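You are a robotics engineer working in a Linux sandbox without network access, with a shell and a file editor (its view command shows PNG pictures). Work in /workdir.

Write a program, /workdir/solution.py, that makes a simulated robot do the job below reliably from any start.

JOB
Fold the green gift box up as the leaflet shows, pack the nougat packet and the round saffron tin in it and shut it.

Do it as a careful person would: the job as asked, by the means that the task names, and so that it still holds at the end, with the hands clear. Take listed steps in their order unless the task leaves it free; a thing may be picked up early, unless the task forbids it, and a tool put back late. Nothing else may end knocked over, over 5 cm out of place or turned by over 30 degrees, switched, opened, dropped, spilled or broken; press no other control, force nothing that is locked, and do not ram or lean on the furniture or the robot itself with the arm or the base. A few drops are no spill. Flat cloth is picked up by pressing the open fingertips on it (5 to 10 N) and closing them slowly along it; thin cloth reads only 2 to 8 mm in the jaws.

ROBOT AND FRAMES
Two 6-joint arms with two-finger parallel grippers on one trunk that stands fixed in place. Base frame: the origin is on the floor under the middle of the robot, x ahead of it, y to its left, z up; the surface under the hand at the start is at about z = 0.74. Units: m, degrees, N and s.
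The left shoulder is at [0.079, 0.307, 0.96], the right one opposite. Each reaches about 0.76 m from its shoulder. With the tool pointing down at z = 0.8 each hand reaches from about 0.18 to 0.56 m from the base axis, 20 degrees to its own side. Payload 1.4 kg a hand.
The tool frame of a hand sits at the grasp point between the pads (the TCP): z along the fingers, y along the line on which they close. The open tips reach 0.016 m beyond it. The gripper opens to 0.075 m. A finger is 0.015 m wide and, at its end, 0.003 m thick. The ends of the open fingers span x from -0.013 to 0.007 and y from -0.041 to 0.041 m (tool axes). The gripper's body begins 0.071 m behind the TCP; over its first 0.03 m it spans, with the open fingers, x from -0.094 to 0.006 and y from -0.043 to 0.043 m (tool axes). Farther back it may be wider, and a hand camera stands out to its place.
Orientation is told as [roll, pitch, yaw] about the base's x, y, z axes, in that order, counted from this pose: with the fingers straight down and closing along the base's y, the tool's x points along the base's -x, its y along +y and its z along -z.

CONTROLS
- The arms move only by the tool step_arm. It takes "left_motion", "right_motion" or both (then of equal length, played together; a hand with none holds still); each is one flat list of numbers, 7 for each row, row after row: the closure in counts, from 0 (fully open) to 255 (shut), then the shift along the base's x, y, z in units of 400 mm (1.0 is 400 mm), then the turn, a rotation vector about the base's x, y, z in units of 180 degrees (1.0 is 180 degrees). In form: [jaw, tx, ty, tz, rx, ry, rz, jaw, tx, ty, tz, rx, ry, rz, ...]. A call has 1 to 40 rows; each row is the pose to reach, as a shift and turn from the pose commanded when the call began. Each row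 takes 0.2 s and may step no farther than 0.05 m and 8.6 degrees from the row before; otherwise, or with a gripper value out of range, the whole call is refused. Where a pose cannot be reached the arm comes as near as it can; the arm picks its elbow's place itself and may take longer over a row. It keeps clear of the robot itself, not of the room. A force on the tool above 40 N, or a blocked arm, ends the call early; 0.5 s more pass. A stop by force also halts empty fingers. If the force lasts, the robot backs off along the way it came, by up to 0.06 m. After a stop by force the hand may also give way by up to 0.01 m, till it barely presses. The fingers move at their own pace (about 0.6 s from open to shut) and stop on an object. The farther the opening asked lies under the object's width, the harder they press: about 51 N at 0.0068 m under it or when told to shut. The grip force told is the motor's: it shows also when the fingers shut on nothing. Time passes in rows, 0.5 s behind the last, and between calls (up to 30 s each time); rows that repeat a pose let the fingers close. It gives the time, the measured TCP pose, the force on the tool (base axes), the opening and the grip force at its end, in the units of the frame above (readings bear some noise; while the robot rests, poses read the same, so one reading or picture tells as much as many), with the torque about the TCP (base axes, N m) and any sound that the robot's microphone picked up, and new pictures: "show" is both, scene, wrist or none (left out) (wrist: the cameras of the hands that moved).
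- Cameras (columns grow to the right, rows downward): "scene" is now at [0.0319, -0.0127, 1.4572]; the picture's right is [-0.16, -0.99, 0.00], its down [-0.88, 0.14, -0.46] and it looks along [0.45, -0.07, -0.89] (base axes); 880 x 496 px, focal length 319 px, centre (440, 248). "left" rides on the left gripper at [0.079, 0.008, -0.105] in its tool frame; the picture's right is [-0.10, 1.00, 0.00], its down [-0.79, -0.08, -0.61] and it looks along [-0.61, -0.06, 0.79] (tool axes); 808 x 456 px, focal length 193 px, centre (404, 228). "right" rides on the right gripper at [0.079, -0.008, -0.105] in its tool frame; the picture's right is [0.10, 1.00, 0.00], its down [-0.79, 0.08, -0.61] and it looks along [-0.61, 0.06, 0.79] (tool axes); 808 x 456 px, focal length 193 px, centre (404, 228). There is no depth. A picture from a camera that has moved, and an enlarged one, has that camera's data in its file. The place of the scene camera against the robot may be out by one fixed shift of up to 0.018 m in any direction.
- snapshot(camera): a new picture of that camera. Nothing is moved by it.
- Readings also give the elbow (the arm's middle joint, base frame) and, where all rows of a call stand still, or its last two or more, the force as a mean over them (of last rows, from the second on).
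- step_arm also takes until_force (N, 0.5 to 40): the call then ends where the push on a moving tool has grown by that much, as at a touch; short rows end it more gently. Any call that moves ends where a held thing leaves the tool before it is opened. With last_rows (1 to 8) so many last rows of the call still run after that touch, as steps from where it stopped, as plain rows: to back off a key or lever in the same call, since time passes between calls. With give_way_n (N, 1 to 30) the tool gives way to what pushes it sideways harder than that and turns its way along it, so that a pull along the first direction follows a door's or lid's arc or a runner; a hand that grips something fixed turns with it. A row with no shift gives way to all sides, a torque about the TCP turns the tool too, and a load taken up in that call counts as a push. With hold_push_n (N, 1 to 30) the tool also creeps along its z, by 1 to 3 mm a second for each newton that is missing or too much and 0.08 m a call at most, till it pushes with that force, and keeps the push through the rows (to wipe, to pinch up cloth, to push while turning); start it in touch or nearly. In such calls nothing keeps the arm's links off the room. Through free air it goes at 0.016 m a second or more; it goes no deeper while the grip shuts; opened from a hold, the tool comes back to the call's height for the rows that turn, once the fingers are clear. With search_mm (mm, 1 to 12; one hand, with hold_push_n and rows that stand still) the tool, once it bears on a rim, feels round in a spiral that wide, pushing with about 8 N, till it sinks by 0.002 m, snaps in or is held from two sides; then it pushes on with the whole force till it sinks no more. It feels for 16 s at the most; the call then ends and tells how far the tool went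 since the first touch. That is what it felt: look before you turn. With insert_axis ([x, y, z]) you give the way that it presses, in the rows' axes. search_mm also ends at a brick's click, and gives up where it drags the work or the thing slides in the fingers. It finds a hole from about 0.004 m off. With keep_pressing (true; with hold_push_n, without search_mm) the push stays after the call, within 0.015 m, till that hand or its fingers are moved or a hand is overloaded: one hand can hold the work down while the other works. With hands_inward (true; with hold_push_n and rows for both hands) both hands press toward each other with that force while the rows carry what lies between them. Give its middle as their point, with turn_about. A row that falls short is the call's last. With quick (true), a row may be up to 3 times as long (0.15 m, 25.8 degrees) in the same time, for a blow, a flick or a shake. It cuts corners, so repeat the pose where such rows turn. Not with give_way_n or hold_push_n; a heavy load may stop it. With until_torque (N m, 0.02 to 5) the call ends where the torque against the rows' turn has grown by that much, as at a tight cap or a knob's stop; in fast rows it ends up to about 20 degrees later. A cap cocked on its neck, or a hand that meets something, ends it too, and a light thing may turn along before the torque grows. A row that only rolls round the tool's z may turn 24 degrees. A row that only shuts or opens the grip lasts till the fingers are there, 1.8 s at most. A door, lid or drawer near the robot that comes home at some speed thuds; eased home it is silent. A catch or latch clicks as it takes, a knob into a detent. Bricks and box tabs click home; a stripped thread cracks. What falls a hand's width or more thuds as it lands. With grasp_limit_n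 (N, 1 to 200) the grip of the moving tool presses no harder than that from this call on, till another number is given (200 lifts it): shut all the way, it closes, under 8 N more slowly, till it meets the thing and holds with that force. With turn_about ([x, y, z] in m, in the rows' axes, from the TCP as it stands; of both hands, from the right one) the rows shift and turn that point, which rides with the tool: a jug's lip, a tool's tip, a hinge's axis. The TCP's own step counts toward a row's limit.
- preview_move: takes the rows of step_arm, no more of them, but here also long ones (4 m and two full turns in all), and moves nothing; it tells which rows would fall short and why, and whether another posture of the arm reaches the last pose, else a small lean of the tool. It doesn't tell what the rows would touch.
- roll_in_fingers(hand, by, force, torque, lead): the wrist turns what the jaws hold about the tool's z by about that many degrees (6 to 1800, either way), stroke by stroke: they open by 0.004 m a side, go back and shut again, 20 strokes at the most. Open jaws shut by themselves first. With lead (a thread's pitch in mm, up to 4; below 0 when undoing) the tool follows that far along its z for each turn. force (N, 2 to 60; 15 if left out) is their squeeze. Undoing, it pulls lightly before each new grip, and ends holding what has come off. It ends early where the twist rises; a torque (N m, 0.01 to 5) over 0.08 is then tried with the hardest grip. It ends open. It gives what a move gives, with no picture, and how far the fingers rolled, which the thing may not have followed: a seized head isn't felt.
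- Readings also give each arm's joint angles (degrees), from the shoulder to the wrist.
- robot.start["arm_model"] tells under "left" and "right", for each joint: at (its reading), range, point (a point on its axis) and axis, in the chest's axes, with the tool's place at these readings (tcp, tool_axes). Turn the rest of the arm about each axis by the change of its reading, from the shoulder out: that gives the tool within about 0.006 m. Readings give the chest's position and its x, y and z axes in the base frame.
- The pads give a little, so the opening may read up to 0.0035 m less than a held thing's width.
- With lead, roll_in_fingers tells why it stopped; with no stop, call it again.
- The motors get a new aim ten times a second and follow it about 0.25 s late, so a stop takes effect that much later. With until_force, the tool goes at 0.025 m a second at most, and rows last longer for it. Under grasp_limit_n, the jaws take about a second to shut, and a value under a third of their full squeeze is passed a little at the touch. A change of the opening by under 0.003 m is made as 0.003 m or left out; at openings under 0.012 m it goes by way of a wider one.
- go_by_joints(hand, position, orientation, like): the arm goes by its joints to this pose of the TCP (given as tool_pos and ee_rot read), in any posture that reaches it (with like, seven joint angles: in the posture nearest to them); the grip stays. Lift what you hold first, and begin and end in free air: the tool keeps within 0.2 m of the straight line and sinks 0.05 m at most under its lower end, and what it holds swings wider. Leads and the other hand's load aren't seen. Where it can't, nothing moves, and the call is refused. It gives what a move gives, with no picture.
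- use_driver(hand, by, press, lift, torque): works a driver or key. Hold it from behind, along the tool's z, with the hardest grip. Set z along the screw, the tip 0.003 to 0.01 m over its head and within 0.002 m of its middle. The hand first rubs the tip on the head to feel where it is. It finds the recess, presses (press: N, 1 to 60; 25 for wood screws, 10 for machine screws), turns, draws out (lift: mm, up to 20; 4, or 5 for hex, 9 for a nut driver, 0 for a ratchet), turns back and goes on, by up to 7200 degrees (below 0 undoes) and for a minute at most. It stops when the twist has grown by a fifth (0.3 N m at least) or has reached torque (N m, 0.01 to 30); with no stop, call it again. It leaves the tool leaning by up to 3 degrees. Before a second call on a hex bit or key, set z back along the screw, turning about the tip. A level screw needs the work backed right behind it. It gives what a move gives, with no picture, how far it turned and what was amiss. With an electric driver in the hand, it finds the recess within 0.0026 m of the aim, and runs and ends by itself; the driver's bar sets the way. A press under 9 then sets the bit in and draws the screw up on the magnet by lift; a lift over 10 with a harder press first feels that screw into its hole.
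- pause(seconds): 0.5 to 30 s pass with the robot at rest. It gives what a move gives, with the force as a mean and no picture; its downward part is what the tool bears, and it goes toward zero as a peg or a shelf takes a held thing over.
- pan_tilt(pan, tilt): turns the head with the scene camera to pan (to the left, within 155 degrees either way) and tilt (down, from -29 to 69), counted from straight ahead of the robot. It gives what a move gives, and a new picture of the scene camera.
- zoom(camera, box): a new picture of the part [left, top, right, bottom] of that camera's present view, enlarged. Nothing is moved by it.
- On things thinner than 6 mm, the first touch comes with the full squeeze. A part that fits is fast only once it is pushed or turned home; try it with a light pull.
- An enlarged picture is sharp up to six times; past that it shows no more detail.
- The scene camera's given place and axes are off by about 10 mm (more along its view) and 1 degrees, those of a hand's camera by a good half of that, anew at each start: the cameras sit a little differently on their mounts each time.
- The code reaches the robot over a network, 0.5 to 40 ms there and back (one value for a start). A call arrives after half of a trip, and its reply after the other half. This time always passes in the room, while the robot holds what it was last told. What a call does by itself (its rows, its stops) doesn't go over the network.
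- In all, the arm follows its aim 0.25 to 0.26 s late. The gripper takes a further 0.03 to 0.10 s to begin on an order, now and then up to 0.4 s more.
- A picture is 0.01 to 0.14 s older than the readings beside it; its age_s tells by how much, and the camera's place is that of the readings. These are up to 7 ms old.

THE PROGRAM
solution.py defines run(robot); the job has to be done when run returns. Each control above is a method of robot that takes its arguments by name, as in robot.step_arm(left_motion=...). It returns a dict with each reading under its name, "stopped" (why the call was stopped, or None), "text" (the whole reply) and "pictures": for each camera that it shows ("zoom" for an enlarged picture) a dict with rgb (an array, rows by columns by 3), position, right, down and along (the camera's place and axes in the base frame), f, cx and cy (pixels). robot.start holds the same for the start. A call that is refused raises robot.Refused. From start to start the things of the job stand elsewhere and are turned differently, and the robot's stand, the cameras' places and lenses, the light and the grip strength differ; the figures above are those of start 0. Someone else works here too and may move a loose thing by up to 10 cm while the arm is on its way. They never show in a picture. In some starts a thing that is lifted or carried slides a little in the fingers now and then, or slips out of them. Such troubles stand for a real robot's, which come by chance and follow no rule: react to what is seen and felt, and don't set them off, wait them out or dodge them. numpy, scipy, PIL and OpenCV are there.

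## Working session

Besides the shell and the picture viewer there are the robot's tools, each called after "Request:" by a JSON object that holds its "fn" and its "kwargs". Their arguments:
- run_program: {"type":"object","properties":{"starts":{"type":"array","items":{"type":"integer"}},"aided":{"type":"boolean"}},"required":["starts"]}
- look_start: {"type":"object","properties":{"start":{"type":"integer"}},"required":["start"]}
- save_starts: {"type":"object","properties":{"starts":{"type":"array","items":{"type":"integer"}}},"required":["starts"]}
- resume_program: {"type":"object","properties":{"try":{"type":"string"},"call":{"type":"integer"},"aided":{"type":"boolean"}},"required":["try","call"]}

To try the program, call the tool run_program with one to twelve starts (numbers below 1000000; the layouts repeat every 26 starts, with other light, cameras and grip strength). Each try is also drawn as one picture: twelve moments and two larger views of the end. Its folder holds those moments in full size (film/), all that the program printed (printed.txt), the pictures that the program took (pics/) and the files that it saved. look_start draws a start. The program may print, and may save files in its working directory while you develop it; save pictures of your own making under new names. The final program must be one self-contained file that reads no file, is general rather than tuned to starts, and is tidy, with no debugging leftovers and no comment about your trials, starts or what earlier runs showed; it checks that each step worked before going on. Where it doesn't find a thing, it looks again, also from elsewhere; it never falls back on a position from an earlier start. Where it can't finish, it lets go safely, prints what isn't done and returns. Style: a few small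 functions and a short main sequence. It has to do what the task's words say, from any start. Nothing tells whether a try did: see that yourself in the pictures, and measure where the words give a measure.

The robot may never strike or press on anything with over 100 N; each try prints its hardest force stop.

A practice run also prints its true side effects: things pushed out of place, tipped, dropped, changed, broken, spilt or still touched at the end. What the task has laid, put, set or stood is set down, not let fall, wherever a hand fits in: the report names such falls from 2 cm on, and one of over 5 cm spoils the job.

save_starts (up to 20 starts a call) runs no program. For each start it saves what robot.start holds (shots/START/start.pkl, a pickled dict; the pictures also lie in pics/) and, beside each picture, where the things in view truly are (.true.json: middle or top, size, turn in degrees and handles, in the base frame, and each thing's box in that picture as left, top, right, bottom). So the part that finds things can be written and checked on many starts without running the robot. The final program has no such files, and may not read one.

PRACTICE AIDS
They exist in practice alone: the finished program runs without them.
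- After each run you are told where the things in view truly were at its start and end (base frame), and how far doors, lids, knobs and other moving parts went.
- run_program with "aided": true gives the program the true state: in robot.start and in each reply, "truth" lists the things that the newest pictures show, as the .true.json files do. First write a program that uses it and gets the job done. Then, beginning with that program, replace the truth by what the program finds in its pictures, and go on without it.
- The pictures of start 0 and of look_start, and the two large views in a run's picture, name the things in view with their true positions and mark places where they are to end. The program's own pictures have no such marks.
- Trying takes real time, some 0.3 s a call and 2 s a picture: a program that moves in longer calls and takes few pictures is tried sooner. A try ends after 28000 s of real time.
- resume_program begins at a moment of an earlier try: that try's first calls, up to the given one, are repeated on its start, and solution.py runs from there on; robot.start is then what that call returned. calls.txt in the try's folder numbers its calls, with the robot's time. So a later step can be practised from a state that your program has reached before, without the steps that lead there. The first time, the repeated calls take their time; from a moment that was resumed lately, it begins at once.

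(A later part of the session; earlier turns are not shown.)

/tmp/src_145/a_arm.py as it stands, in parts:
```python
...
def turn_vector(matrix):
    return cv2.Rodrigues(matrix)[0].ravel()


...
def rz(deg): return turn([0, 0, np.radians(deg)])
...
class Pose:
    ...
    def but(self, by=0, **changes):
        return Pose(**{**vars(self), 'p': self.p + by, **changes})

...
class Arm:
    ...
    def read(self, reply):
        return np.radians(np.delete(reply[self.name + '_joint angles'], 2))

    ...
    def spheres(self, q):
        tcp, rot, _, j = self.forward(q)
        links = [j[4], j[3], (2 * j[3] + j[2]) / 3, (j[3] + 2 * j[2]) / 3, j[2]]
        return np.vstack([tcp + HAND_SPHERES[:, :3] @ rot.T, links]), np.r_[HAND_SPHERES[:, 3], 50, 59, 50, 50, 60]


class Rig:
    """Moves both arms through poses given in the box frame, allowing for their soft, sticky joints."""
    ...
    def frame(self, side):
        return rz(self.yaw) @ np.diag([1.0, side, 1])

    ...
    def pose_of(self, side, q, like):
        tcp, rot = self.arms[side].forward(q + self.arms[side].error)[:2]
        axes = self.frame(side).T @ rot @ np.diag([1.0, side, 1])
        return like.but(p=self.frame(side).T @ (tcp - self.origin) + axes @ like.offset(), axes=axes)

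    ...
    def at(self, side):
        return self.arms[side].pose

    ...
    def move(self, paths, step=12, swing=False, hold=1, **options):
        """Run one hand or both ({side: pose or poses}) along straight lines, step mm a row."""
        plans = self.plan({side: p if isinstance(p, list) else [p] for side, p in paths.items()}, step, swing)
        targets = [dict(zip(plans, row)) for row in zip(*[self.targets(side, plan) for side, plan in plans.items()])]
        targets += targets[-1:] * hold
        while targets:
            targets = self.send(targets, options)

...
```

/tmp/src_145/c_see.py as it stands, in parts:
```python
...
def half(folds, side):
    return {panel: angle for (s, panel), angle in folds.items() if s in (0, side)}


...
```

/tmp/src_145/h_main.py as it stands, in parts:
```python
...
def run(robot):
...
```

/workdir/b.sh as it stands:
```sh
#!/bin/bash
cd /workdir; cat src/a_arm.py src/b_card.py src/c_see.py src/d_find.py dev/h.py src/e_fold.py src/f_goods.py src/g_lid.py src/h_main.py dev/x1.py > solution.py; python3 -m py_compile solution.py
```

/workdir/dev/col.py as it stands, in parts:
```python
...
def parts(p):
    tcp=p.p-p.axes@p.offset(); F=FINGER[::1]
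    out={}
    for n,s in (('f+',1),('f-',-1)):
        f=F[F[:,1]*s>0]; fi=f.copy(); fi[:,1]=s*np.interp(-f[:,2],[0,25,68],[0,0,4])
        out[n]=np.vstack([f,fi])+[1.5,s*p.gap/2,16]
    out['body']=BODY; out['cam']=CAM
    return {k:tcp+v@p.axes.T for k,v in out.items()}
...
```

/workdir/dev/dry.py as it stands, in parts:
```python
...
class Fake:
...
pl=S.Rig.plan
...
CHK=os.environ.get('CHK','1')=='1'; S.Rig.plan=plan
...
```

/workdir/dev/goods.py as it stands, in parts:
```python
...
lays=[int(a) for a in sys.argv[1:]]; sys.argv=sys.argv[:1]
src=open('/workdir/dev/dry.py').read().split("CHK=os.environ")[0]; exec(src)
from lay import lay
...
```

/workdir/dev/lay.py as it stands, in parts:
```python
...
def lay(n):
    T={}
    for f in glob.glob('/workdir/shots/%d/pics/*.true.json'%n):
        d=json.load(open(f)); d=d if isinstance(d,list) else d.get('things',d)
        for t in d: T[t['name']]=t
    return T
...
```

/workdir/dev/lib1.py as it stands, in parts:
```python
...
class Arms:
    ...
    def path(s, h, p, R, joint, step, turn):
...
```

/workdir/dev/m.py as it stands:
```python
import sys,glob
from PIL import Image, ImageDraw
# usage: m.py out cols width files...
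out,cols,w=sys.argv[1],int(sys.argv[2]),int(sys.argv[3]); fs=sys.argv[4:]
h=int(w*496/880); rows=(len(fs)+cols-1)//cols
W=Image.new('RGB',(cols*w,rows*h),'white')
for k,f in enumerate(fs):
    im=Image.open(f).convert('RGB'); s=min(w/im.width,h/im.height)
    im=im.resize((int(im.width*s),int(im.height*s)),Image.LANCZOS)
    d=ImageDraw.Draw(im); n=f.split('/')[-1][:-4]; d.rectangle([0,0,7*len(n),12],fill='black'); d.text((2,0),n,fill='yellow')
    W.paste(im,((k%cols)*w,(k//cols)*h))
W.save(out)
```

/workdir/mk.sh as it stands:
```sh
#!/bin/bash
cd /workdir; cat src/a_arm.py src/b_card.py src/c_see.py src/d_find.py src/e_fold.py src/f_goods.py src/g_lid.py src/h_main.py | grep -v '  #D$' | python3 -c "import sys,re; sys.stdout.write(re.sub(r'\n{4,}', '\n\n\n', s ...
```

```bash
cd /workdir && cat dev/dry.py; cat dev/col.py | head -50; cat dev/lay.py
```

```text
import sys; sys.path.insert(0,'/workdir')
import pickle, solution as S, numpy as np, io,contextlib,os
class Fake:
    Refused=KeyError
    def __init__(s,b): s.start=pickle.load(open('/workdir/shots/0/start.pkl','rb')); s.BOX=b
    def __getattr__(s,n): return lambda **k: dict(s.start, pictures={'zoom':0}, text='clock heard: click, click', stopped=None, truth=[], left_grip_width=0.008, right_grip_width=0.008)
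os.chdir('/tmp'); S.DRY=True
sys.path.insert(0,'/workdir/dev'); import col
pl=S.Rig.plan
def where():
    f=sys._getframe(3); return '%s:%d<%s:%d'%(f.f_code.co_name,f.f_lineno,f.f_back.f_code.co_name,f.f_back.f_lineno)
def plan(A,paths,step,swing):
    out=pl(A,paths,step,swing); n=len(next(iter(out.values()))); worst={}
    def note(k,v,lim):
        if v<lim and v<worst.get(k,(99,))[0]: worst[k]=(v,i)
    for i in list(range(0,n,1 if swing else 2))+[n-1]:
        qs={s:(out[s][i][0] if s in out else A.arms[s].wanted) for s in S.NAME}
        ps={s:(out[s][i][1] if s in out else A.arms[s].pose) for s in S.NAME}
        ff={s:(0 if ps[s] is None else A.arms[s].forward(qs[s])[2][:3].T@A.frame(s)@ps[s].force/S.STIFFNESS) for s in qs}
        sp={s:A.arms[s].spheres(q+ff[s]) for s,q in qs.items()}
        for s in out:
            a=A.arms[s]; note(S.NAME[s][0]+'lead',230-np.linalg.norm(a.forward(qs[s]+ff[s])[0]-a.forward(qs[s])[0]),0)
        d=np.linalg.norm(sp[1][0][:,None]-sp[-1][0],axis=2)-sp[1][1][:,None]-sp[-1][1]; a,b=np.unravel_index(d.argmin(),d.shape)
        note('LR(%d,%d)'%(a,b) if 0 else 'LR',d.min(),12)
        for s in out:
            a=A.arms[s]; m=np.degrees(np.abs(a.limits-(qs[s]+ff[s])[:,None]).min(1)); note(S.NAME[s][0]+'J%d'%(m.argmin()+1),m.min(),5)
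            c,r=sp[s]; note(S.NAME[s][0]+'trunk',(np.linalg.norm(np.maximum(c[:,[0,2]]-[160,875],0),axis=1)-r).min(),5)
            q,p=out[s][i]; sw=swing and p is paths[s][0]
            if os.environ.get('SW') and not sw: continue
            if CHK:
                for h in col.chk(A.pose_of(s,q,p),S.half(A.folds,s),S.half(A.folds,-s),lim=float(os.environ.get("SW",7)) if sw else 3).replace(' ear','_ear').split():
                    k,v=h.split(':')
                    if (sw and i>0) or '/f' not in k: note(S.NAME[s][0]+('*' if sw else ' ')+k,float(v),99)
    if worst: print('  ',where(),' '.join('%s=%.0f@%d/%d'%(k,*v,n) for k,v in worst.items()),file=sys.stderr)
    return out
S.look=S.glance=lambda *a,**k:None
S.fit_box=lambda v,o,y,g:(-abs(g[0,'back']-12),o,y)
S.measure=lambda A,s,**r:A.folds.get((s,list(r)[0].replace('_',' ')),0)
S.side_angles=lambda *a:(0,0); S.clear_of_board=lambda A:A.robot.r.BOX[1]; S.is_loaded=lambda A:True; S.has_clicked=lambda *a:sys._getframe(1).f_code.co_name=='until'
def cal(A,n):
    for s in S.NAME:
        for w in S.VIEWS[:n]:
            p=S.Pose(w[:3],S.aim(*w[3:]))
            if A.room({s:[p]})>=8: A.move({s:p},swing=True)
        S.park(A,s)
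LOC={}
def loc(A,name):
    for a,c in S.LOOKOUTS[::-1]: A.move({-1: A.in_room(-1, a, S.rz(-(a[1]+300)/6)@S.aim(0,25), 75)}, swing=True)
    if name in A.laid or os.environ.get('INBOX') and A.folds.get((1,'outer')): return A.origin+[8,-S.ACROSS[name],20],0
    return np.array([385,-315,765.]),(-75 if name==S.NOUGAT else 0)
S.locate=loc; S.hand_view=lambda *a:[0]; S.find=lambda v,n,top,*a:(2,top,-75 if n==S.NOUGAT and top[1]<0 else 0); S.SAW=lambda *a:0
S.Rig.tip=lambda A,s:A.at(s).p
S.calibrate=cal; S.find_blank=lambda A:S.park(A,1,-1)
CHK=os.environ.get('CHK','1')=='1'; S.Rig.plan=plan
for b in ([[345,50,740.]] if len(sys.argv)<2 else [[*([385]*(',' not in a)),*map(float,a.split(',')),740.] for a in sys.argv[1:]]):
    print(b,file=sys.stderr)
    try:
        with contextlib.redirect_stdout(io.StringIO()): S.run(Fake(b))
        print('ok',file=sys.stderr)
    except S.Failed as e:
        import traceback; print('FAIL',e,[(f.name,f.lineno) for f in traceback.extract_tb(e.__traceback__)][3:-3],file=sys.stderr)
"""offline clearance of a hand (left-hand notation) to the card"""
import sys; sys.path.insert(0,'/workdir')
import numpy as np, cv2, pickle
import solution as S
from solution import *
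def box(x,y,z,d=7):
    g=np.stack(np.meshgrid(*[np.linspace(a,b,int((b-a)/d)+2) for a,b in (x,y,z)]),-1).reshape(-1,3)
    return g[(np.isin(g[:,0],x))|np.isin(g[:,1],y)|np.isin(g[:,2],z)]
th=np.radians(np.arange(0,360,15))
BODY=np.vstack([box((-94,6),(-47,47),(-101,-71)), np.vstack([np.c_[-44+33*np.cos(th),33*np.sin(th),np.full(len(th),z)] for z in range(-190,-100,8)])])
c=box((-22,22),(-22,22),(-22,5)); CAM=np.vstack([c@ry(-37.6).T+[79,0,-105], box((0,70),(-12,12),(-140,-125))])
def parts(p):
    tcp=p.p-p.axes@p.offset(); F=FINGER[::1]
    out={}
    for n,s in (('f+',1),('f-',-1)):
        f=F[F[:,1]*s>0]; fi=f.copy(); fi[:,1]=s*np.interp(-f[:,2],[0,25,68],[0,0,4])
        out[n]=np.vstack([f,fi])+[1.5,s*p.gap/2,16]
    out['body']=BODY; out['cam']=CAM
    return {k:tcp+v@p.axes.T for k,v in out.items()}
def poly_d(pts,poly):
    a=np.array(poly,float); b=np.roll(a,-1,0); d=b-a; L=(d*d).sum(1)+1e-9
    t=np.clip(((pts[:,None]-a)*d).sum(2)/L,0,1); dist=np.linalg.norm(pts[:,None]-a-t[...,None]*d,axis=2).min(1)
    y=pts[:,1,None]; cross=((a[:,1]>y)!=(b[:,1]>y))&(pts[:,0,None]<a[:,0]+(y-a[:,1])*d[:,0]/np.where(d[:,1]==0,1,d[:,1]))
    return np.where(cross.sum(1)%2,0,dist)
def chk(p,ang,far=None,lim=6,skip=(),world=None):
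    P=parts(p); res={}
    for k,v in P.items():
        z=(v if world is None else v@world[0].T+world[1])[:,2].min()
        if z<lim: res['table/'+k]=z
        for sgn,an in ((1,ang),(-1,far or ang)):
            for n in PANELS:
                if n in skip and k[0]=='f': continue
                r,s=placed(n,an); q=(v*[1,sgn,1]-s)@r; q=q[np.abs(q[:,2]-1.5)<lim+2]
                if len(q):
                    d=np.hypot(poly_d(q[:,:2],PANELS[n][3]),q[:,2]-1.5).min()-1.5
                    key=('~' if sgn<0 and n not in('floor','front','back','lid','tuck') else '')+n+'/'+k
                    if d<lim: res[key]=min(d,res.get(key,99))
    return ' '.join('%s:%.0f'%kv for kv in res.items())
class F_: start=pickle.load(open('/workdir/shots/0/start.pkl','rb'))
RIG=Rig(F_)
def room(side,poses,x=400,ys=(50,150,250),other=None):
    o=[]
    for y in ys:
        RIG.origin=np.array([x,y,740.])
        RIG.arms[-side].wanted=np.radians([-60,0,100,70,90,0]) if other is None else RIG.solve(-side,other,EASY_POSTURE)
        o.append(int(RIG.room({side:poses})))
    return o
def clear(p,ang,far=None,skip=(),cap=25,near=16):
    """least clearance of the hand, leaving out skipped panels for the fingers and the table near the tips"""
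    P=parts(p); best=cap
import json,glob,numpy as np
def lay(n):
    T={}
    for f in glob.glob('/workdir/shots/%d/pics/*.true.json'%n):
        d=json.load(open(f)); d=d if isinstance(d,list) else d.get('things',d)
        for t in d: T[t['name']]=t
    return T
if __name__=='__main__':
  for n in range(26):
    T=lay(n); c=lambda k:(np.round(np.array(T[k]['centre'][:2])*1000).astype(int).tolist(),T[k]['yaw']) if k in T else None
    b=c('green gift box'); s=c('sweets board'); g=''
    if s:
        a=np.radians(s[1]); R=np.array([[np.cos(a),-np.sin(a)],[np.sin(a),np.cos(a)]]); sz=np.array(T['sweets board']['size'][:2])*500
        P=np.array([R@(sz*k)+s[0] for k in ([1,1],[1,-1],[-1,1],[-1,-1])]); i=P[:,1].argmax(); g='corner %s gap %.0f'%(P[i].round(),b[0][1]-218-P[i,1])
    print(n,b,s,c('nougat packet'),c('round saffron tin'),g)
```

```bash
cd /workdir && ./b.sh && cat > dev/peek.py <<'EOF'
"""pick with the first looks failing: reach, and clearance to the card, the goods and the trunk"""
import sys,os,traceback; sys.path.insert(0,'/workdir/dev'); sys.path.insert(0,'/workdir')
lays=[int(a) for a in sys.argv[1:]]; sys.argv=sys.argv[:1]
exec(open('/workdir/dev/dry.py').read().split("CHK=os.environ")[0])
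from lay import lay
def plan(A,paths,step,swing):
    out=pl(A,paths,step,swing); a=A.arms[-1]; me=sys._getframe(2)
    if me.f_code.co_name!='pick': return out
    if swing: PK.append(int(round(np.degrees(np.linalg.norm(S.turn_vector(me.f_locals['peek'].axes@me.f_locals['above'].axes.T))))))
    def note(k,v,lim):
        if v<lim: W[k]=min(v,W.get(k,99))
    for q,p in out[-1]:
        pp=A.pose_of(-1,q,p); P=col.parts(pp)
        note('J',np.degrees(np.abs(a.limits-q[:,None]).min()),2)
        c,r=a.spheres(q); note('trunk',(np.linalg.norm(np.maximum(c[:,[0,2]]-[160,875],0),axis=1)-r).min(),5)
        for h in col.chk(pp,S.half(A.folds,-1),S.half(A.folds,1),lim=25).replace(' ear','_ear').split():
            k,v=h.split(':')
            if not k.startswith('table/f'): note(k,float(v),99)
        for k,v in P.items():
            w=A.origin+v@A.frame(-1).T
            for n,(c,yaw,h) in G.items():
                if NM==S.TIN and n=='nou': continue
                note(k+'/'+n+('*' if swing else ''),np.linalg.norm(np.maximum(np.abs((w-c)@S.rz(yaw))-h,0),axis=1).min(),15 if swing else 2)
    return out
def loc(A,name):
    g=G[name[:3]]; return g[0]+[0,0,8.5],((g[1]+90)%180-90)*(name==S.NOUGAT)
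def find(v,n,top,*a):
    CNT[0]-=1
    return (2 if CNT[0]<0 else 0),*loc(None,n)
S.locate=loc; S.find=find
keep={}
class Stop(Exception): pass
def grab(A,name): keep['A']=A; raise Stop
real=S.pick; S.pick=grab; CHK=False
S.locate=loc
try:
    with contextlib.redirect_stdout(io.StringIO()),contextlib.redirect_stderr(io.StringIO()): S.run(Fake([385,130,740.]))
except Stop: pass
A=keep['A']; S.Rig.plan=plan
for n in lays:
    T=lay(n); c=lambda k:np.array(T[k]['centre'])*1000; yaw=T['nougat packet']['yaw']
    G={'nou':(c('nougat packet'),yaw,[45,26,8.5]),'saf':(c('round saffron tin'),yaw,[24,24,8.5])}
    for NM in (S.NOUGAT,S.TIN):
        W={}
        for fails in (2,3,5):
            CNT=[fails]; PK=[]
            try:
                with contextlib.redirect_stdout(io.StringIO()):
                    real(A,NM); S.Rig.move(A,{-1:A.at(-1).but(by=[0,0,80],grip=False)})
            except S.Failed as e: W['FAIL%d %s'%(fails,e)]=0
        print(n,NM[:3],PK,'; '.join('%s %.0f'%kv for kv in W.items()),flush=True)
EOF
nproc; (for k in 0 1 2 3; do python3 dev/peek.py $(seq $k 4 25) > /tmp/peek$k.txt 2>&1 & done; wait); sort -n /tmp/peek?.txt; ./mk.sh
```

```text
2
0 nou [0, 0, 0, 45, 0, 0] f+/nou 0; f-/nou 0
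0 saf [0, 0, 0, 0, 0, 0] f+/saf 0; f-/saf 0
1 nou [0, 0, 45, 45, 0, 0] f+/nou 0; f-/nou 0
1 saf [0, 0, 45, 45, 0, 0] f+/saf 0; f-/saf 0
2 nou [0, 0, 45, 45, 0, 0] f+/nou 0; f-/nou 0
2 saf [0, 0, 45, 45, 0, 0] f+/saf 0; f-/saf 0
3 nou [0, 0, 45, 45, 0, 0] f+/nou 0; f-/nou 0
3 saf [0, 0, 45, 45, 0, 0] f+/saf 0; f-/saf 0
4 nou [0, 0, 45, 45, 0, 0] f+/nou 0; f-/nou 0
4 saf [0, 0, 45, 0, 0, 0] f+/saf 0; f-/saf 0
5 nou [0, 0, 45, 45, 0, 0] f+/nou 0; f-/nou 0
5 saf [0, 0, 45, 45, 0, 0] wing/f- -1; wing/body -1; f+/saf 0; f-/saf 0
6 nou [0, 0, 45, 45, 0, 0] f+/nou 0; f-/nou 0
6 saf [0, 0, 45, 45, 0, 0] f+/saf 0; f-/saf 0
7 nou [0, 0, 45, 45, 0, 0] f+/nou 0; f-/nou 0
7 saf [0, 0, 45, 45, 0, 0] f+/saf 0; f-/saf 0
8 nou [0, 0, 45, 45, 0, 0] f+/nou 0; f-/nou 0
8 saf [0, 0, 45, 45, 0, 0] f+/saf 0; f-/saf 0
9 nou [0, 0, 45, 45, 0, 0] f+/nou 0; f-/nou 0
9 saf [0, 0, 0, 0, 0, 0] f+/saf 0; f-/saf 0
10 nou [0, 0, 45, 45, 0, 0] wing/f- 25; f+/nou 0; f-/nou 0
10 saf [0, 0, 45, 45, 0, 0] f+/saf 0; f-/saf 0
11 nou [0, 0, 45, 45, 0, 0] f+/nou 0; f-/nou 0
11 saf [0, 0, 45, 45, 0, 0] f+/saf 0; f-/saf 0
12 nou [0, 0, 45, 45, 0, 0] f+/nou 0; f-/nou 0
12 saf [0, 0, 45, 45, 0, 0] f+/saf 0; f-/saf 0
13 nou [0, 0, 45, 45, 0, 0] f+/nou 0; f-/nou 0
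13 saf [0, 0, 45, 45, 0, 0] f+/saf 0; f-/saf 0
14 nou [0, 0, 45, 45, 0, 0] f+/nou 0; f-/nou 0
14 saf [0, 0, 45, 0, 0, 0] f+/saf 0; f-/saf 0
15 nou [0, 0, 45, 0, 0, 0] f+/nou 0; f-/nou 0
15 saf [0, 0, 45, 45, 0, 0] f-/saf 0; f+/saf 0
16 nou [0, 0, 45, 45, 0, 0] f+/nou 0; f-/nou 0
16 saf [0, 0, 45, 45, 0, 0] f+/saf 0; f-/saf 0
17 nou [0, 0, 45, 0, 0, 0] f+/nou 0; f-/nou 0
17 saf [0, 0, 45, 45, 0, 0] trunk 5; f+/saf 0; f-/saf 0
18 nou [0, 0, 45, 45, 0, 0] f+/nou 0; f-/nou 0
18 saf [0, 0, 45, 45, 0, 0] f+/saf 0; f-/saf 0
19 nou [0, 0, 45, 0, 0, 0] f+/nou 0; f-/nou 0
19 saf [0, 0, 45, 45, 0, 0] f+/saf 0; f-/saf 0
20 nou [0, 0, 45, 45, 0, 0] f+/nou 0; f-/nou 0
20 saf [0, 0, 45, 45, 0, 0] f+/saf 0; f-/saf 0
21 nou [0, 0, 45, 45, 0, 0] f+/nou 0; f-/nou 0
21 saf [0, 0, 45, 45, 0, 0] wing/cam 21; f+/saf 0; f-/saf 0
22 nou [0, 0, 45, 45, 0, 0] f+/nou 0; f-/nou 0
22 saf [0, 0, 0, 45, 0, 0] f+/saf 0; f-/saf 0
23 nou [0, 0, 45, 0, 0, 0] f+/nou 0; f-/nou 0
23 saf [0, 0, 0, 45, 0, 0] f+/saf 0; f-/saf 0
24 nou [0, 0, 45, 45, 0, 0] f+/nou 0; f-/nou 0
24 saf [0, 0, 45, 45, 0, 0] f+/saf 0; f-/saf 0
25 nou [0, 0, 45, 45, 0, 0] trunk 3; f+/nou 0; f-/nou 0
25 saf [0, 0, 0, 0, 0, 0] f+/saf 0; f-/saf 0
 1397  8898 67467 solution.py
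```

```bash
cd /workdir && ./b.sh && sed -i "s/if not k.startswith('table\/f'): note(k,float(v),99)/if not k.startswith('table\/f'): note(k+'@%d%s'%(len(PK),'*'*swing),float(v),99)/" dev/peek.py && python3 dev/peek.py 5 10 21; python3 dev/lay.py | sed -n '6p;11p;22p'; ./mk.sh; grep -n "def press_back" -A32 src/*.py | head -60
```

```text
5 nou [0, 0, 45, 45, 0, 0] f+/nou 0; f-/nou 0
5 saf [0, 0, 45, 45, 0, 0] wing/f-@1* 0; wing/body@1* 12; wing/f-@2* 0; wing/body@2* 12; wing/f-@3* -1; wing/body@3* 7; wing/f-@3 -1; wing/body@3 -1; f+/saf 0; f-/saf 0; wing/f-@4* -1; wing/body@4* 6; wing/f-@4 0; wing/body@4 11; wing/f-@5* 7; wing/f-@6* 11; wing/f-@6 -1; wing/body@6 11
10 nou [0, 0, 45, 45, 0, 0] wing/f-@3* 25; f+/nou 0; f-/nou 0
10 saf [0, 0, 45, 45, 0, 0] f+/saf 0; f-/saf 0
21 nou [0, 0, 45, 45, 0, 0] f+/nou 0; f-/nou 0
21 saf [0, 0, 45, 45, 0, 0] wing/cam@3* 21; f+/saf 0; f-/saf 0
5 ([395, 250], -90.0) None ([516, -189], -166.0) ([492, -99], -166.0) 
10 ([445, 250], -90.0) None ([529, -126], 44.0) ([593, -193], 44.0) 
21 ([445, 250], -90.0) None ([486, -131], 55.0) ([562, -185], 55.0) 
 1397  8898 67467 solution.py
src/e_fold.py:252:def press_back(rig, side):
src/e_fold.py-253-    """The other hand presses the back wall far over, so that it springs back upright."""
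src/e_fold.py-254-    rig.move({-side: back_push(125, 0).but(by=[0, 0, 35])})
src/e_fold.py-255-    T(rig, side)  #D
src/e_fold.py-256-    steps = [(130, 0, 132, 14, -3), (138, 5, 138, 8, -2), (145, 10, 144, 0, 0), (150, 16, 148, -15, 0), (152, 20, 150, -35, 0),
src/e_fold.py-257-             (154, 20, 150, -58, 0), (156, 20, 153, -25, 0)]
src/e_fold.py-258-    rig.move({-side: [back_push(a, f) for a, f, *_ in steps],
src/e_fold.py-259-              side: [wing_grip(a, lid).but(force=[0, 0, f]) for *_, a, lid, f in steps]}, step=6)
src/e_fold.py-260-    T(rig, side)  #D
src/e_fold.py-261-    let_go(rig, side, 60, 5)
src/e_fold.py-262-    rig.move({side: rig.at(side).but(by=[-18, 34, 38])}, hold=0)
src/e_fold.py-263-    rig.move({side: Pose([10, 190, 135], aim(65), 60)}, swing=True, hold=0)
src/e_fold.py-264-    rig.move({-side: back_push(160, 24)}, hold=15)
src/e_fold.py-265-    T(rig, side)  #D
src/e_fold.py-266-    easing = [back_push(a, f) for a, f in ((150, 12), (140, 6), (125, 3), (110, 0), (95, 0))]
src/e_fold.py-267-    rig.move({-side: easing + [Pose([108, 30, 66], aim(20, -6, 90))]}, step=6, hold=0)
src/e_fold.py-268-    rig.move({-side: Pose([110, 200, 80], aim(15, 0, 90))}, hold=0)
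src/e_fold.py-269-
src/e_fold.py-270-
src/e_fold.py-271-def crease_back(rig, side):
src/e_fold.py-272-    draw_near(rig, -2)
src/e_fold.py-273-    hold_down(rig, -side, Pose([-8, 40, 3], aim(0, 20, 90)), 20)
src/e_fold.py-274-    raise_lid(rig, side)
src/e_fold.py-275-    swing_lid(rig, side)
src/e_fold.py-276-    press_back(rig, side)
src/e_fold.py-277-    rig.expect(back=93, lid=-18)
src/e_fold.py-278-    rig.expect(side, back_ear=-40, wing=-4)
src/e_fold.py-279-    rig.expect(-side, back_ear=-40)
src/e_fold.py-280-
src/e_fold.py-281-
src/e_fold.py-282-def front_edge(angle):
src/e_fold.py-283-    """A finger hooked on the front wall's raised edge."""
src/e_fold.py-284-    deep, lean, pitch, push, raising = keyed(angle, [(15, 9, 28, 20, 4, 1), (30, 10, 30, 24, 4.5, 2), (50, 13, 34, 26, 3.5, 2)])
```

```bash
cd /workdir && ./mk.sh && diff solution.py /tmp/final_145.py
```

```text
 1397  8898 67467 solution.py
1096,1097d1095
< # How much higher, and how far round a thing, the hand looks before it grips; glare may hide the thing from one side.
< PEEKS = ((0, 0), (0, 0), (20, 45), (20, -45), (40, 0), (80, 0))
1182,1187c1180,1184
<     for rise, swivel in PEEKS:
<         height, floors, swivel = (70, [3], 0) if in_box(rig, top) else (45, [8, 0], swivel)
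<         above = grip_for(rig, name, top, yaw)[0].but(by=[0, 0, height + rise])
<         peek = rig.choose(lambda pose: {RIGHT: [pose]}, [above.turned(rz(swivel), above.p), above], 5)
<         rig.move({RIGHT: [peek.but(by=[0, 0, max(0, 35 - rise)]), peek]}, swing=True, hold=2, show='wrist')
<         score, *found = find(hand_view(rig, RIGHT)[0], name, top, (170, 170), TABLE + THICK + np.array(floors))
---
>     for rise in (0, 0, 20, 40):
>         above = grip_for(rig, name, top, yaw)[0].but(by=[0, 0, rise + (70 if in_box(rig, top) else 45)])
>         rig.move({RIGHT: [above.but(by=[0, 0, max(0, 35 - rise)]), above]}, swing=True, hold=2, show='wrist')
>         heights = TABLE + THICK + np.array([3] if in_box(rig, top) else [8, 0])
>         score, *found = find(hand_view(rig, RIGHT)[0], name, top, (170, 170), heights)
```

Request:
{"fn": "run_program", "kwargs": {"starts": [171]}}

```text
start 171: the program ran to its end; ended at 1041 s after 406 calls; force stops 0; side effects: none; picture: runs/146_start171/film.png
truly, at the start (base frame, m): green gift box middle [0.445, 0.15, 0.741], turned -90.0 degrees; nougat packet middle [0.539, -0.248, 0.756], turned 72.0 degrees; green gift box inside top [0.449, 0.15, 0.743], turned -90.0 degrees; round saffron tin middle [0.627, -0.277, 0.756], turned 72.0 degrees; green gift box left inner wall middle [0.445, 0.338, 0.741], turned to 0.0 degrees (shut 90.0, open 0.0); green gift box left front ear middle [0.36, 0.265, 0.741], turned to -0.0 degrees (shut 90.0, open 0.0); green gift box left wall top middle [0.445, 0.306, 0.741], turned to 0.0 degrees (shut 90.0, open 0.0); green gift box left outer wall middle [0.445, 0.273, 0.741], turned to -0.0 degrees (shut 90.0, open 0.0); green gift box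 front wall middle [0.359, 0.15, 0.741], turned to 0.0 degrees (shut 90.0, open 0.0); green gift box left back ear middle [0.53, 0.265, 0.741], turned to 0.0 degrees (shut 90.0, open 0.0)
truly, at the end (base frame, m): green gift box middle [0.398, 0.122, 0.741], turned -88.0 degrees; green gift box inside top [0.402, 0.122, 0.743], turned -88.0 degrees; green gift box left wall top middle [0.396, 0.213, 0.801], turned to 80.5 degrees (shut 90.0, open 0.0); green gift box right wall top middle [0.401, 0.032, 0.801], turned to 79.4 degrees (shut 90.0, open 0.0); green gift box left front ear middle [0.364, 0.212, 0.77], turned to 89.5 degrees (shut 90.0, open 0.0); green gift box left outer wall middle [0.396, 0.216, 0.771], turned to 89.6 degrees (shut 90.0, open 0.0); green gift box right front ear middle [0.369, 0.031, 0.77], turned to 89.5 degrees (shut 90.0, open 0.0); green gift box left inner wall middle [0.396, 0.209, 0.773], turned to 98.7 degrees (shut 90.0, open 0.0); green gift box right outer wall middle [0.401, 0.029, 0.771], turned to 89.6 degrees (shut 90.0, open 0.0); green gift box left lid wing middle [0.397, 0.202, 0.777], turned to 96.4 degrees (shut 90.0, open 0.0); green gift box right inner wall middle [0.4, 0.036, 0.773], turned to 99.8 degrees (shut 90.0, open 0.0); green gift box left back ear middle [0.427, 0.213, 0.769], turned to 89.5 degrees (shut 90.0, open 0.0); green gift box right lid wing middle [0.401, 0.045, 0.777], turned to 103.3 degrees (shut 90.0, open 0.0); green gift box lid middle [0.399, 0.122, 0.798], turned to 91.5 degrees (shut 90.0, open 0.0); green gift box front wall middle [0.341, 0.121, 0.771], turned to 89.3 degrees (shut 90.0, open 0.0); green gift box tuck flap middle [0.344, 0.121, 0.77], turned to 88.0 degrees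 (shut 90.0, open 0.0)
truly, parts that move: green gift box left inner wall turns from 90 (shut) to 0 (open) degrees: 0 at the start, 0 to 111.6 on the way, 98.7 at the end; green gift box left front ear turns from 90 (shut) to 0 (open) degrees: -0 at the start, -78.9 to 154.9 on the way, 89.5 at the end; green gift box left wall top turns from 90 (shut) to 0 (open) degrees: 0 at the start, -0.1 to 99.5 on the way, 80.5 at the end; green gift box left outer wall turns from 90 (shut) to 0 (open) degrees: -0 at the start, -2.2 to 90.4 on the way, 89.6 at the end; green gift box front wall turns from 90 (shut) to 0 (open) degrees: 0 at the start, 0 to 161.6 on the way, 89.3 at the end; green gift box left back ear turns from 90 (shut) to 0 (open) degrees: 0 at the start, -78.1 to 163.7 on the way, 89.5 at the end; green gift box right inner wall turns from 90 (shut) to 0 (open) degrees: 0 at the start, 0 to 111.2 on the way, 99.8 at the end; green gift box right wall top turns from 90 (shut) to 0 (open) degrees: 0 at the start, -0.1 to 94.5 on the way, 79.4 at the end
The box is folded, packed and shut.
```

```bash
cd /workdir; P=runs/146_start171/pics; python3 dev/m.py /tmp/m2.png 3 620 $(ls $P/*_right.png | tail -8) $(ls $P/*_zoom.png | tail -1); cp solution.py /tmp/final_146.py; rm -rf /tmp/src_146; cp -r src /tmp/src_146
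```

```text
(no output)
```

View /tmp/m2.png

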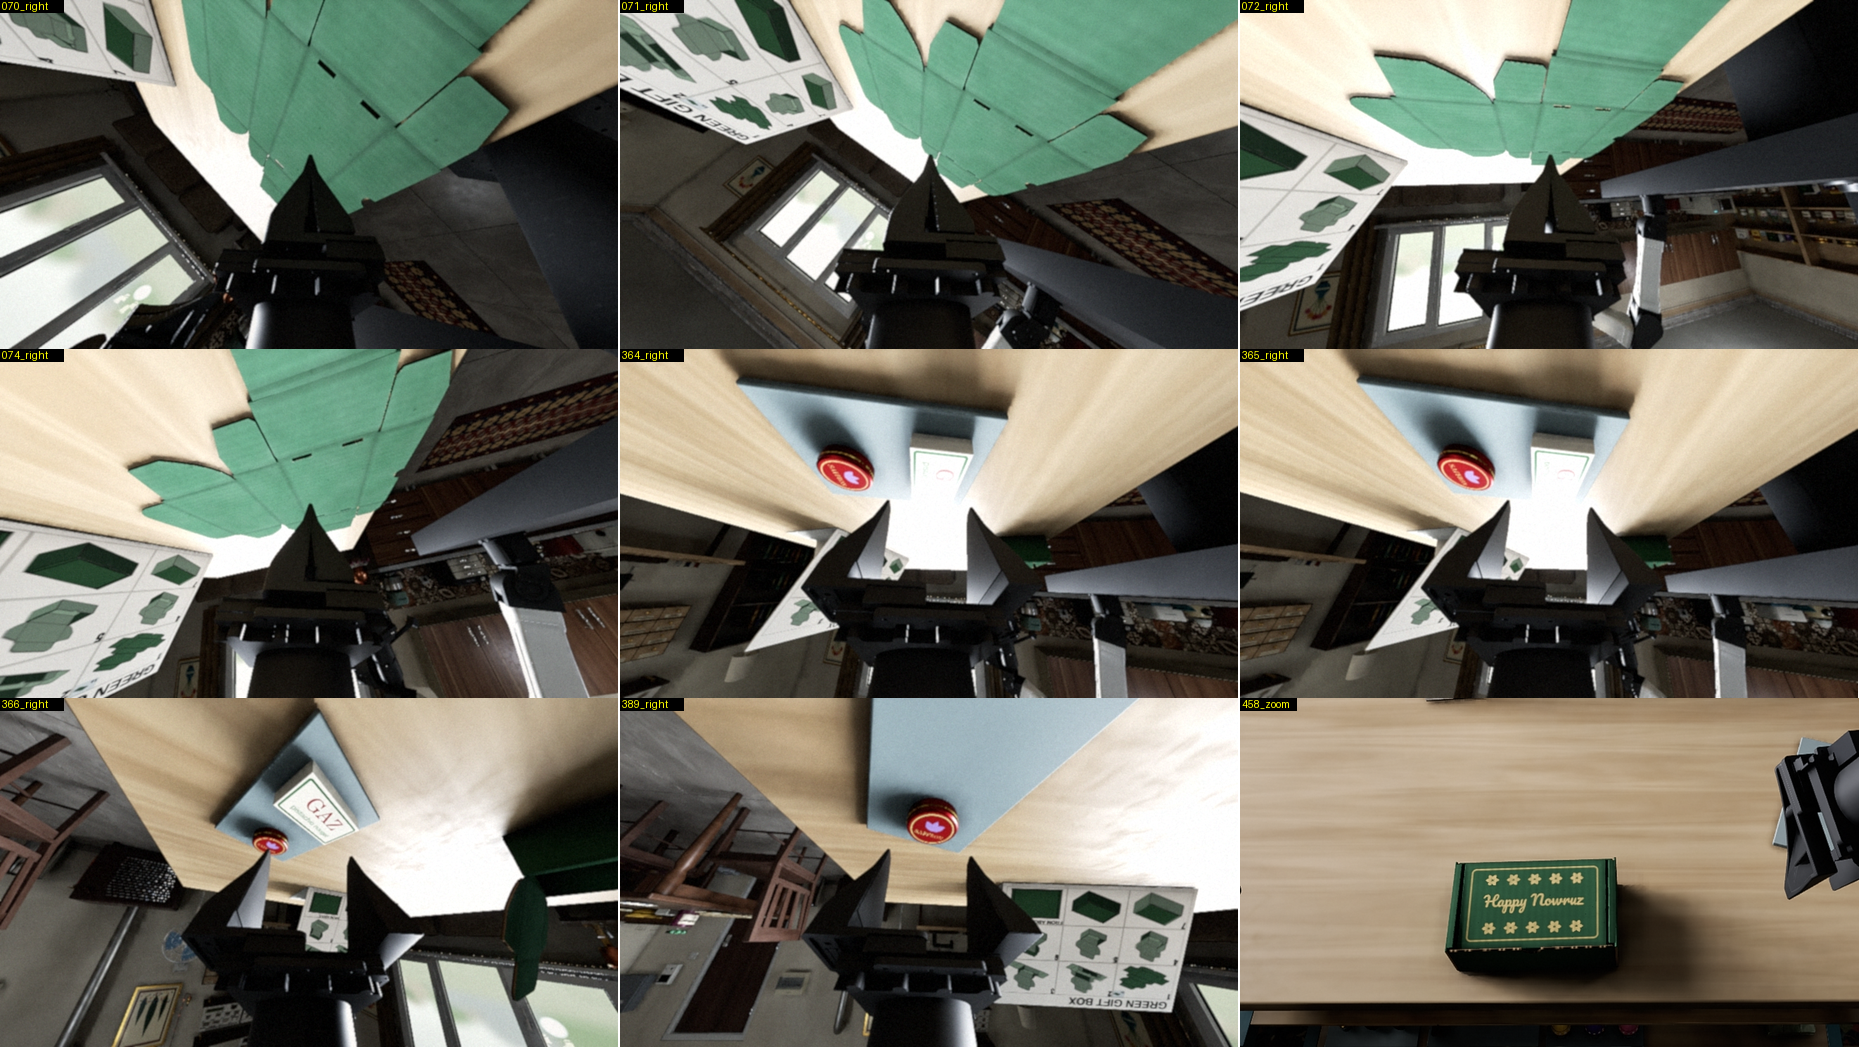

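Request:
{"fn": "run_program", "kwargs": {"starts": [184,186,187,189,191,192,195,197,200,202,205,207]}}

```text
start 184: the program ran to its end; ended at 1058 s after 415 calls; force stops 0; side effects: none; picture: runs/147_start184/film.png
truly, at the start (base frame, m): green gift box middle [0.395, 0.05, 0.741], turned -90.0 degrees; nougat packet middle [0.522, -0.403, 0.756], turned -141.0 degrees; green gift box inside top [0.399, 0.05, 0.743], turned -90.0 degrees; round saffron tin middle [0.464, -0.331, 0.756], turned -141.0 degrees; green gift box left inner wall middle [0.395, 0.238, 0.741], turned to 0.0 degrees (shut 90.0, open 0.0); green gift box left wall top middle [0.395, 0.206, 0.741], turned to 0.0 degrees (shut 90.0, open 0.0); green gift box left front ear middle [0.31, 0.165, 0.741], turned to -0.0 degrees (shut 90.0, open 0.0); green gift box left outer wall middle [0.395, 0.173, 0.741], turned to -0.0 degrees (shut 90.0, open 0.0); green gift box left back ear middle [0.48, 0.165, 0.741], turned to 0.0 degrees (shut 90.0, open 0.0); sweets board middle [0.492, -0.366, 0.744], turned -141.0 degrees; green gift box front wall middle [0.309, 0.05, 0.741], turned to 0.0 degrees (shut 90.0, open 0.0); green gift box left lid wing middle [0.566, 0.153, 0.741], turned to 0.0 degrees (shut 90.0, open 0.0); green gift box back wall middle [0.481, 0.05, 0.741], turned to -0.0 degrees (shut 90.0, open 0.0)
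truly, at the end (base frame, m): green gift box middle [0.385, 0.132, 0.741], turned -91.0 degrees; green gift box inside top [0.389, 0.132, 0.743], turned -91.0 degrees; green gift box left wall top middle [0.388, 0.222, 0.801], turned to 79.7 degrees (shut 90.0, open 0.0); green gift box left outer wall middle [0.388, 0.225, 0.771], turned to 89.6 degrees (shut 90.0, open 0.0); green gift box left front ear middle [0.356, 0.223, 0.77], turned to 89.5 degrees (shut 90.0, open 0.0); green gift box right wall top middle [0.383, 0.041, 0.801], turned to 79.8 degrees (shut 90.0, open 0.0); green gift box left inner wall middle [0.388, 0.218, 0.773], turned to 99.5 degrees (shut 90.0, open 0.0); green gift box left lid wing middle [0.388, 0.211, 0.777], turned to 96.1 degrees (shut 90.0, open 0.0); green gift box left back ear middle [0.419, 0.221, 0.769], turned to 89.5 degrees (shut 90.0, open 0.0); green gift box right outer wall middle [0.383, 0.038, 0.771], turned to 89.6 degrees (shut 90.0, open 0.0); green gift box right front ear middle [0.351, 0.042, 0.77], turned to 89.5 degrees (shut 90.0, open 0.0); green gift box right inner wall middle [0.383, 0.045, 0.773], turned to 99.4 degrees (shut 90.0, open 0.0); green gift box right back ear middle [0.414, 0.041, 0.769], turned to 89.5 degrees (shut 90.0, open 0.0); green gift box right lid wing middle [0.384, 0.055, 0.777], turned to 103.3 degrees (shut 90.0, open 0.0); green gift box lid middle [0.386, 0.132, 0.798], turned to 91.5 degrees (shut 90.0, open 0.0); sweets board middle [0.492, -0.366, 0.744], turned -141.0 degrees
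truly, parts that move: green gift box left inner wall turns from 90 (shut) to 0 (open) degrees: 0 at the start, 0 to 105.3 on the way, 99.5 at the end; green gift box left wall top turns from 90 (shut) to 0 (open) degrees: 0 at the start, -0.1 to 99.5 on the way, 79.7 at the end; green gift box left front ear turns from 90 (shut) to 0 (open) degrees: -0 at the start, -78.9 to 157.1 on the way, 89.5 at the end; green gift box left outer wall turns from 90 (shut) to 0 (open) degrees: -0 at the start, -0.6 to 90.4 on the way, 89.6 at the end; green gift box left back ear turns from 90 (shut) to 0 (open) degrees: 0 at the start, -78.3 to 159.2 on the way, 89.5 at the end; green gift box front wall turns from 90 (shut) to 0 (open) degrees: 0 at the start, 0 to 161.6 on the way, 89.3 at the end; green gift box left lid wing turns from 90 (shut) to 0 (open) degrees: 0 at the start, -0.3 to 172 on the way, 96.1 at the end; green gift box back wall turns from 90 (shut) to 0 (open) degrees: -0 at the start, -0 to 162.3 on the way, 91.3 at the end
The box is folded, packed and shut.

start 186: the program ran to its end; ended at 1103 s after 434 calls; force stops 0; side effects: none; picture: runs/147_start186/film.png
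truly, at the start (base frame, m): green gift box middle [0.295, 0.1, 0.741], turned -90.0 degrees; nougat packet middle [0.39, -0.328, 0.756], turned -135.0 degrees; green gift box inside top [0.299, 0.1, 0.743], turned -90.0 degrees; round saffron tin middle [0.325, -0.262, 0.756], turned -135.0 degrees; green gift box back wall middle [0.381, 0.1, 0.741], turned to -0.0 degrees (shut 90.0, open 0.0); green gift box front wall middle [0.209, 0.1, 0.741], turned to 0.0 degrees (shut 90.0, open 0.0); green gift box left outer wall middle [0.295, 0.223, 0.741], turned to -0.0 degrees (shut 90.0, open 0.0); green gift box right outer wall middle [0.295, -0.023, 0.741], turned to -0.0 degrees (shut 90.0, open 0.0); green gift box left back ear middle [0.38, 0.215, 0.741], turned to 0.0 degrees (shut 90.0, open 0.0); green gift box right back ear middle [0.38, -0.015, 0.741], turned to 0.0 degrees (shut 90.0, open 0.0); green gift box lid middle [0.466, 0.1, 0.741], turned to -0.0 degrees (shut 90.0, open 0.0); green gift box left wall top middle [0.295, 0.256, 0.741], turned to 0.0 degrees (shut 90.0, open 0.0); green gift box left front ear middle [0.21, 0.215, 0.741], turned to -0.0 degrees (shut 90.0, open 0.0); green gift box right front ear middle [0.21, -0.015, 0.741], turned to -0.0 degrees (shut 90.0, open 0.0); green gift box right wall top middle [0.295, -0.056, 0.741], turned to 0.0 degrees (shut 90.0, open 0.0); green gift box left lid wing middle [0.466, 0.203, 0.741], turned to 0.0 degrees (shut 90.0, open 0.0)
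truly, at the end (base frame, m): green gift box middle [0.392, 0.121, 0.741], turned -92.0 degrees; nougat packet middle [0.394, 0.157, 0.751], turned 178.0 degrees; green gift box inside top [0.396, 0.121, 0.743], turned -92.0 degrees; round saffron tin middle [0.389, 0.091, 0.751], turned 170.0 degrees; green gift box left wall top middle [0.395, 0.212, 0.801], turned to 80.2 degrees (shut 90.0, open 0.0); sweets board middle [0.356, -0.294, 0.744], turned -135.0 degrees; green gift box left outer wall middle [0.396, 0.215, 0.771], turned to 89.6 degrees (shut 90.0, open 0.0); green gift box left front ear middle [0.364, 0.213, 0.77], turned to 89.5 degrees (shut 90.0, open 0.0); green gift box left inner wall middle [0.395, 0.208, 0.773], turned to 99.0 degrees (shut 90.0, open 0.0); green gift box right wall top middle [0.389, 0.031, 0.801], turned to 80.7 degrees (shut 90.0, open 0.0); green gift box left lid wing middle [0.396, 0.201, 0.777], turned to 96.6 degrees (shut 90.0, open 0.0); green gift box left back ear middle [0.427, 0.21, 0.769], turned to 89.5 degrees (shut 90.0, open 0.0); green gift box right outer wall middle [0.389, 0.028, 0.771], turned to 89.6 degrees (shut 90.0, open 0.0); green gift box right front ear middle [0.358, 0.032, 0.77], turned to 89.5 degrees (shut 90.0, open 0.0); green gift box right inner wall middle [0.39, 0.035, 0.773], turned to 98.5 degrees (shut 90.0, open 0.0); green gift box right lid wing middle [0.391, 0.044, 0.777], turned to 103.3 degrees (shut 90.0, open 0.0)
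truly, parts that move: green gift box back wall turns from 90 (shut) to 0 (open) degrees: -0 at the start, -0 to 162.2 on the way, 91.3 at the end; green gift box front wall turns from 90 (shut) to 0 (open) degrees: 0 at the start, 0 to 161.7 on the way, 89.3 at the end; green gift box left outer wall turns from 90 (shut) to 0 (open) degrees: -0 at the start, -0.9 to 90.5 on the way, 89.6 at the end; green gift box right outer wall turns from 90 (shut) to 0 (open) degrees: -0 at the start, -1.8 to 90.6 on the way, 89.6 at the end; green gift box left back ear turns from 90 (shut) to 0 (open) degrees: 0 at the start, -78 to 154.8 on the way, 89.5 at the end; green gift box right back ear turns from 90 (shut) to 0 (open) degrees: 0 at the start, -78 to 157.9 on the way, 89.5 at the end; green gift box lid turns from 90 (shut) to 0 (open) degrees: -0 at the start, -22.6 to 91.5 on the way, 91.5 at the end; green gift box left wall top turns from 90 (shut) to 0 (open) degrees: 0 at the start, -0.1 to 99.1 on the way, 80.2 at the end
Interrupted: the hand does not hold the saffron tin
The box is folded, packed and shut.

start 187: the program ran to its end; ended at 1040 s after 408 calls; force stops 0; side effects: none; picture: runs/147_start187/film.png
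truly, at the start (base frame, m): green gift box middle [0.395, 0.25, 0.741], turned -90.0 degrees; nougat packet middle [0.516, -0.189, 0.756], turned -166.0 degrees; green gift box inside top [0.399, 0.25, 0.743], turned -90.0 degrees; round saffron tin middle [0.492, -0.099, 0.756], turned -166.0 degrees; green gift box front wall middle [0.309, 0.25, 0.741], turned to 0.0 degrees (shut 90.0, open 0.0); green gift box right front ear middle [0.31, 0.135, 0.741], turned to -0.0 degrees (shut 90.0, open 0.0); green gift box right outer wall middle [0.395, 0.127, 0.741], turned to -0.0 degrees (shut 90.0, open 0.0); green gift box left front ear middle [0.31, 0.365, 0.741], turned to -0.0 degrees (shut 90.0, open 0.0); green gift box right wall top middle [0.395, 0.094, 0.741], turned to 0.0 degrees (shut 90.0, open 0.0); green gift box back wall middle [0.481, 0.25, 0.741], turned to -0.0 degrees (shut 90.0, open 0.0); green gift box left outer wall middle [0.395, 0.373, 0.741], turned to -0.0 degrees (shut 90.0, open 0.0); green gift box right inner wall middle [0.395, 0.062, 0.741], turned to 0.0 degrees (shut 90.0, open 0.0); green gift box right back ear middle [0.48, 0.135, 0.741], turned to 0.0 degrees (shut 90.0, open 0.0); green gift box left wall top middle [0.395, 0.406, 0.741], turned to 0.0 degrees (shut 90.0, open 0.0); green gift box left back ear middle [0.48, 0.365, 0.741], turned to 0.0 degrees (shut 90.0, open 0.0); green gift box left inner wall middle [0.395, 0.438, 0.741], turned to 0.0 degrees (shut 90.0, open 0.0)
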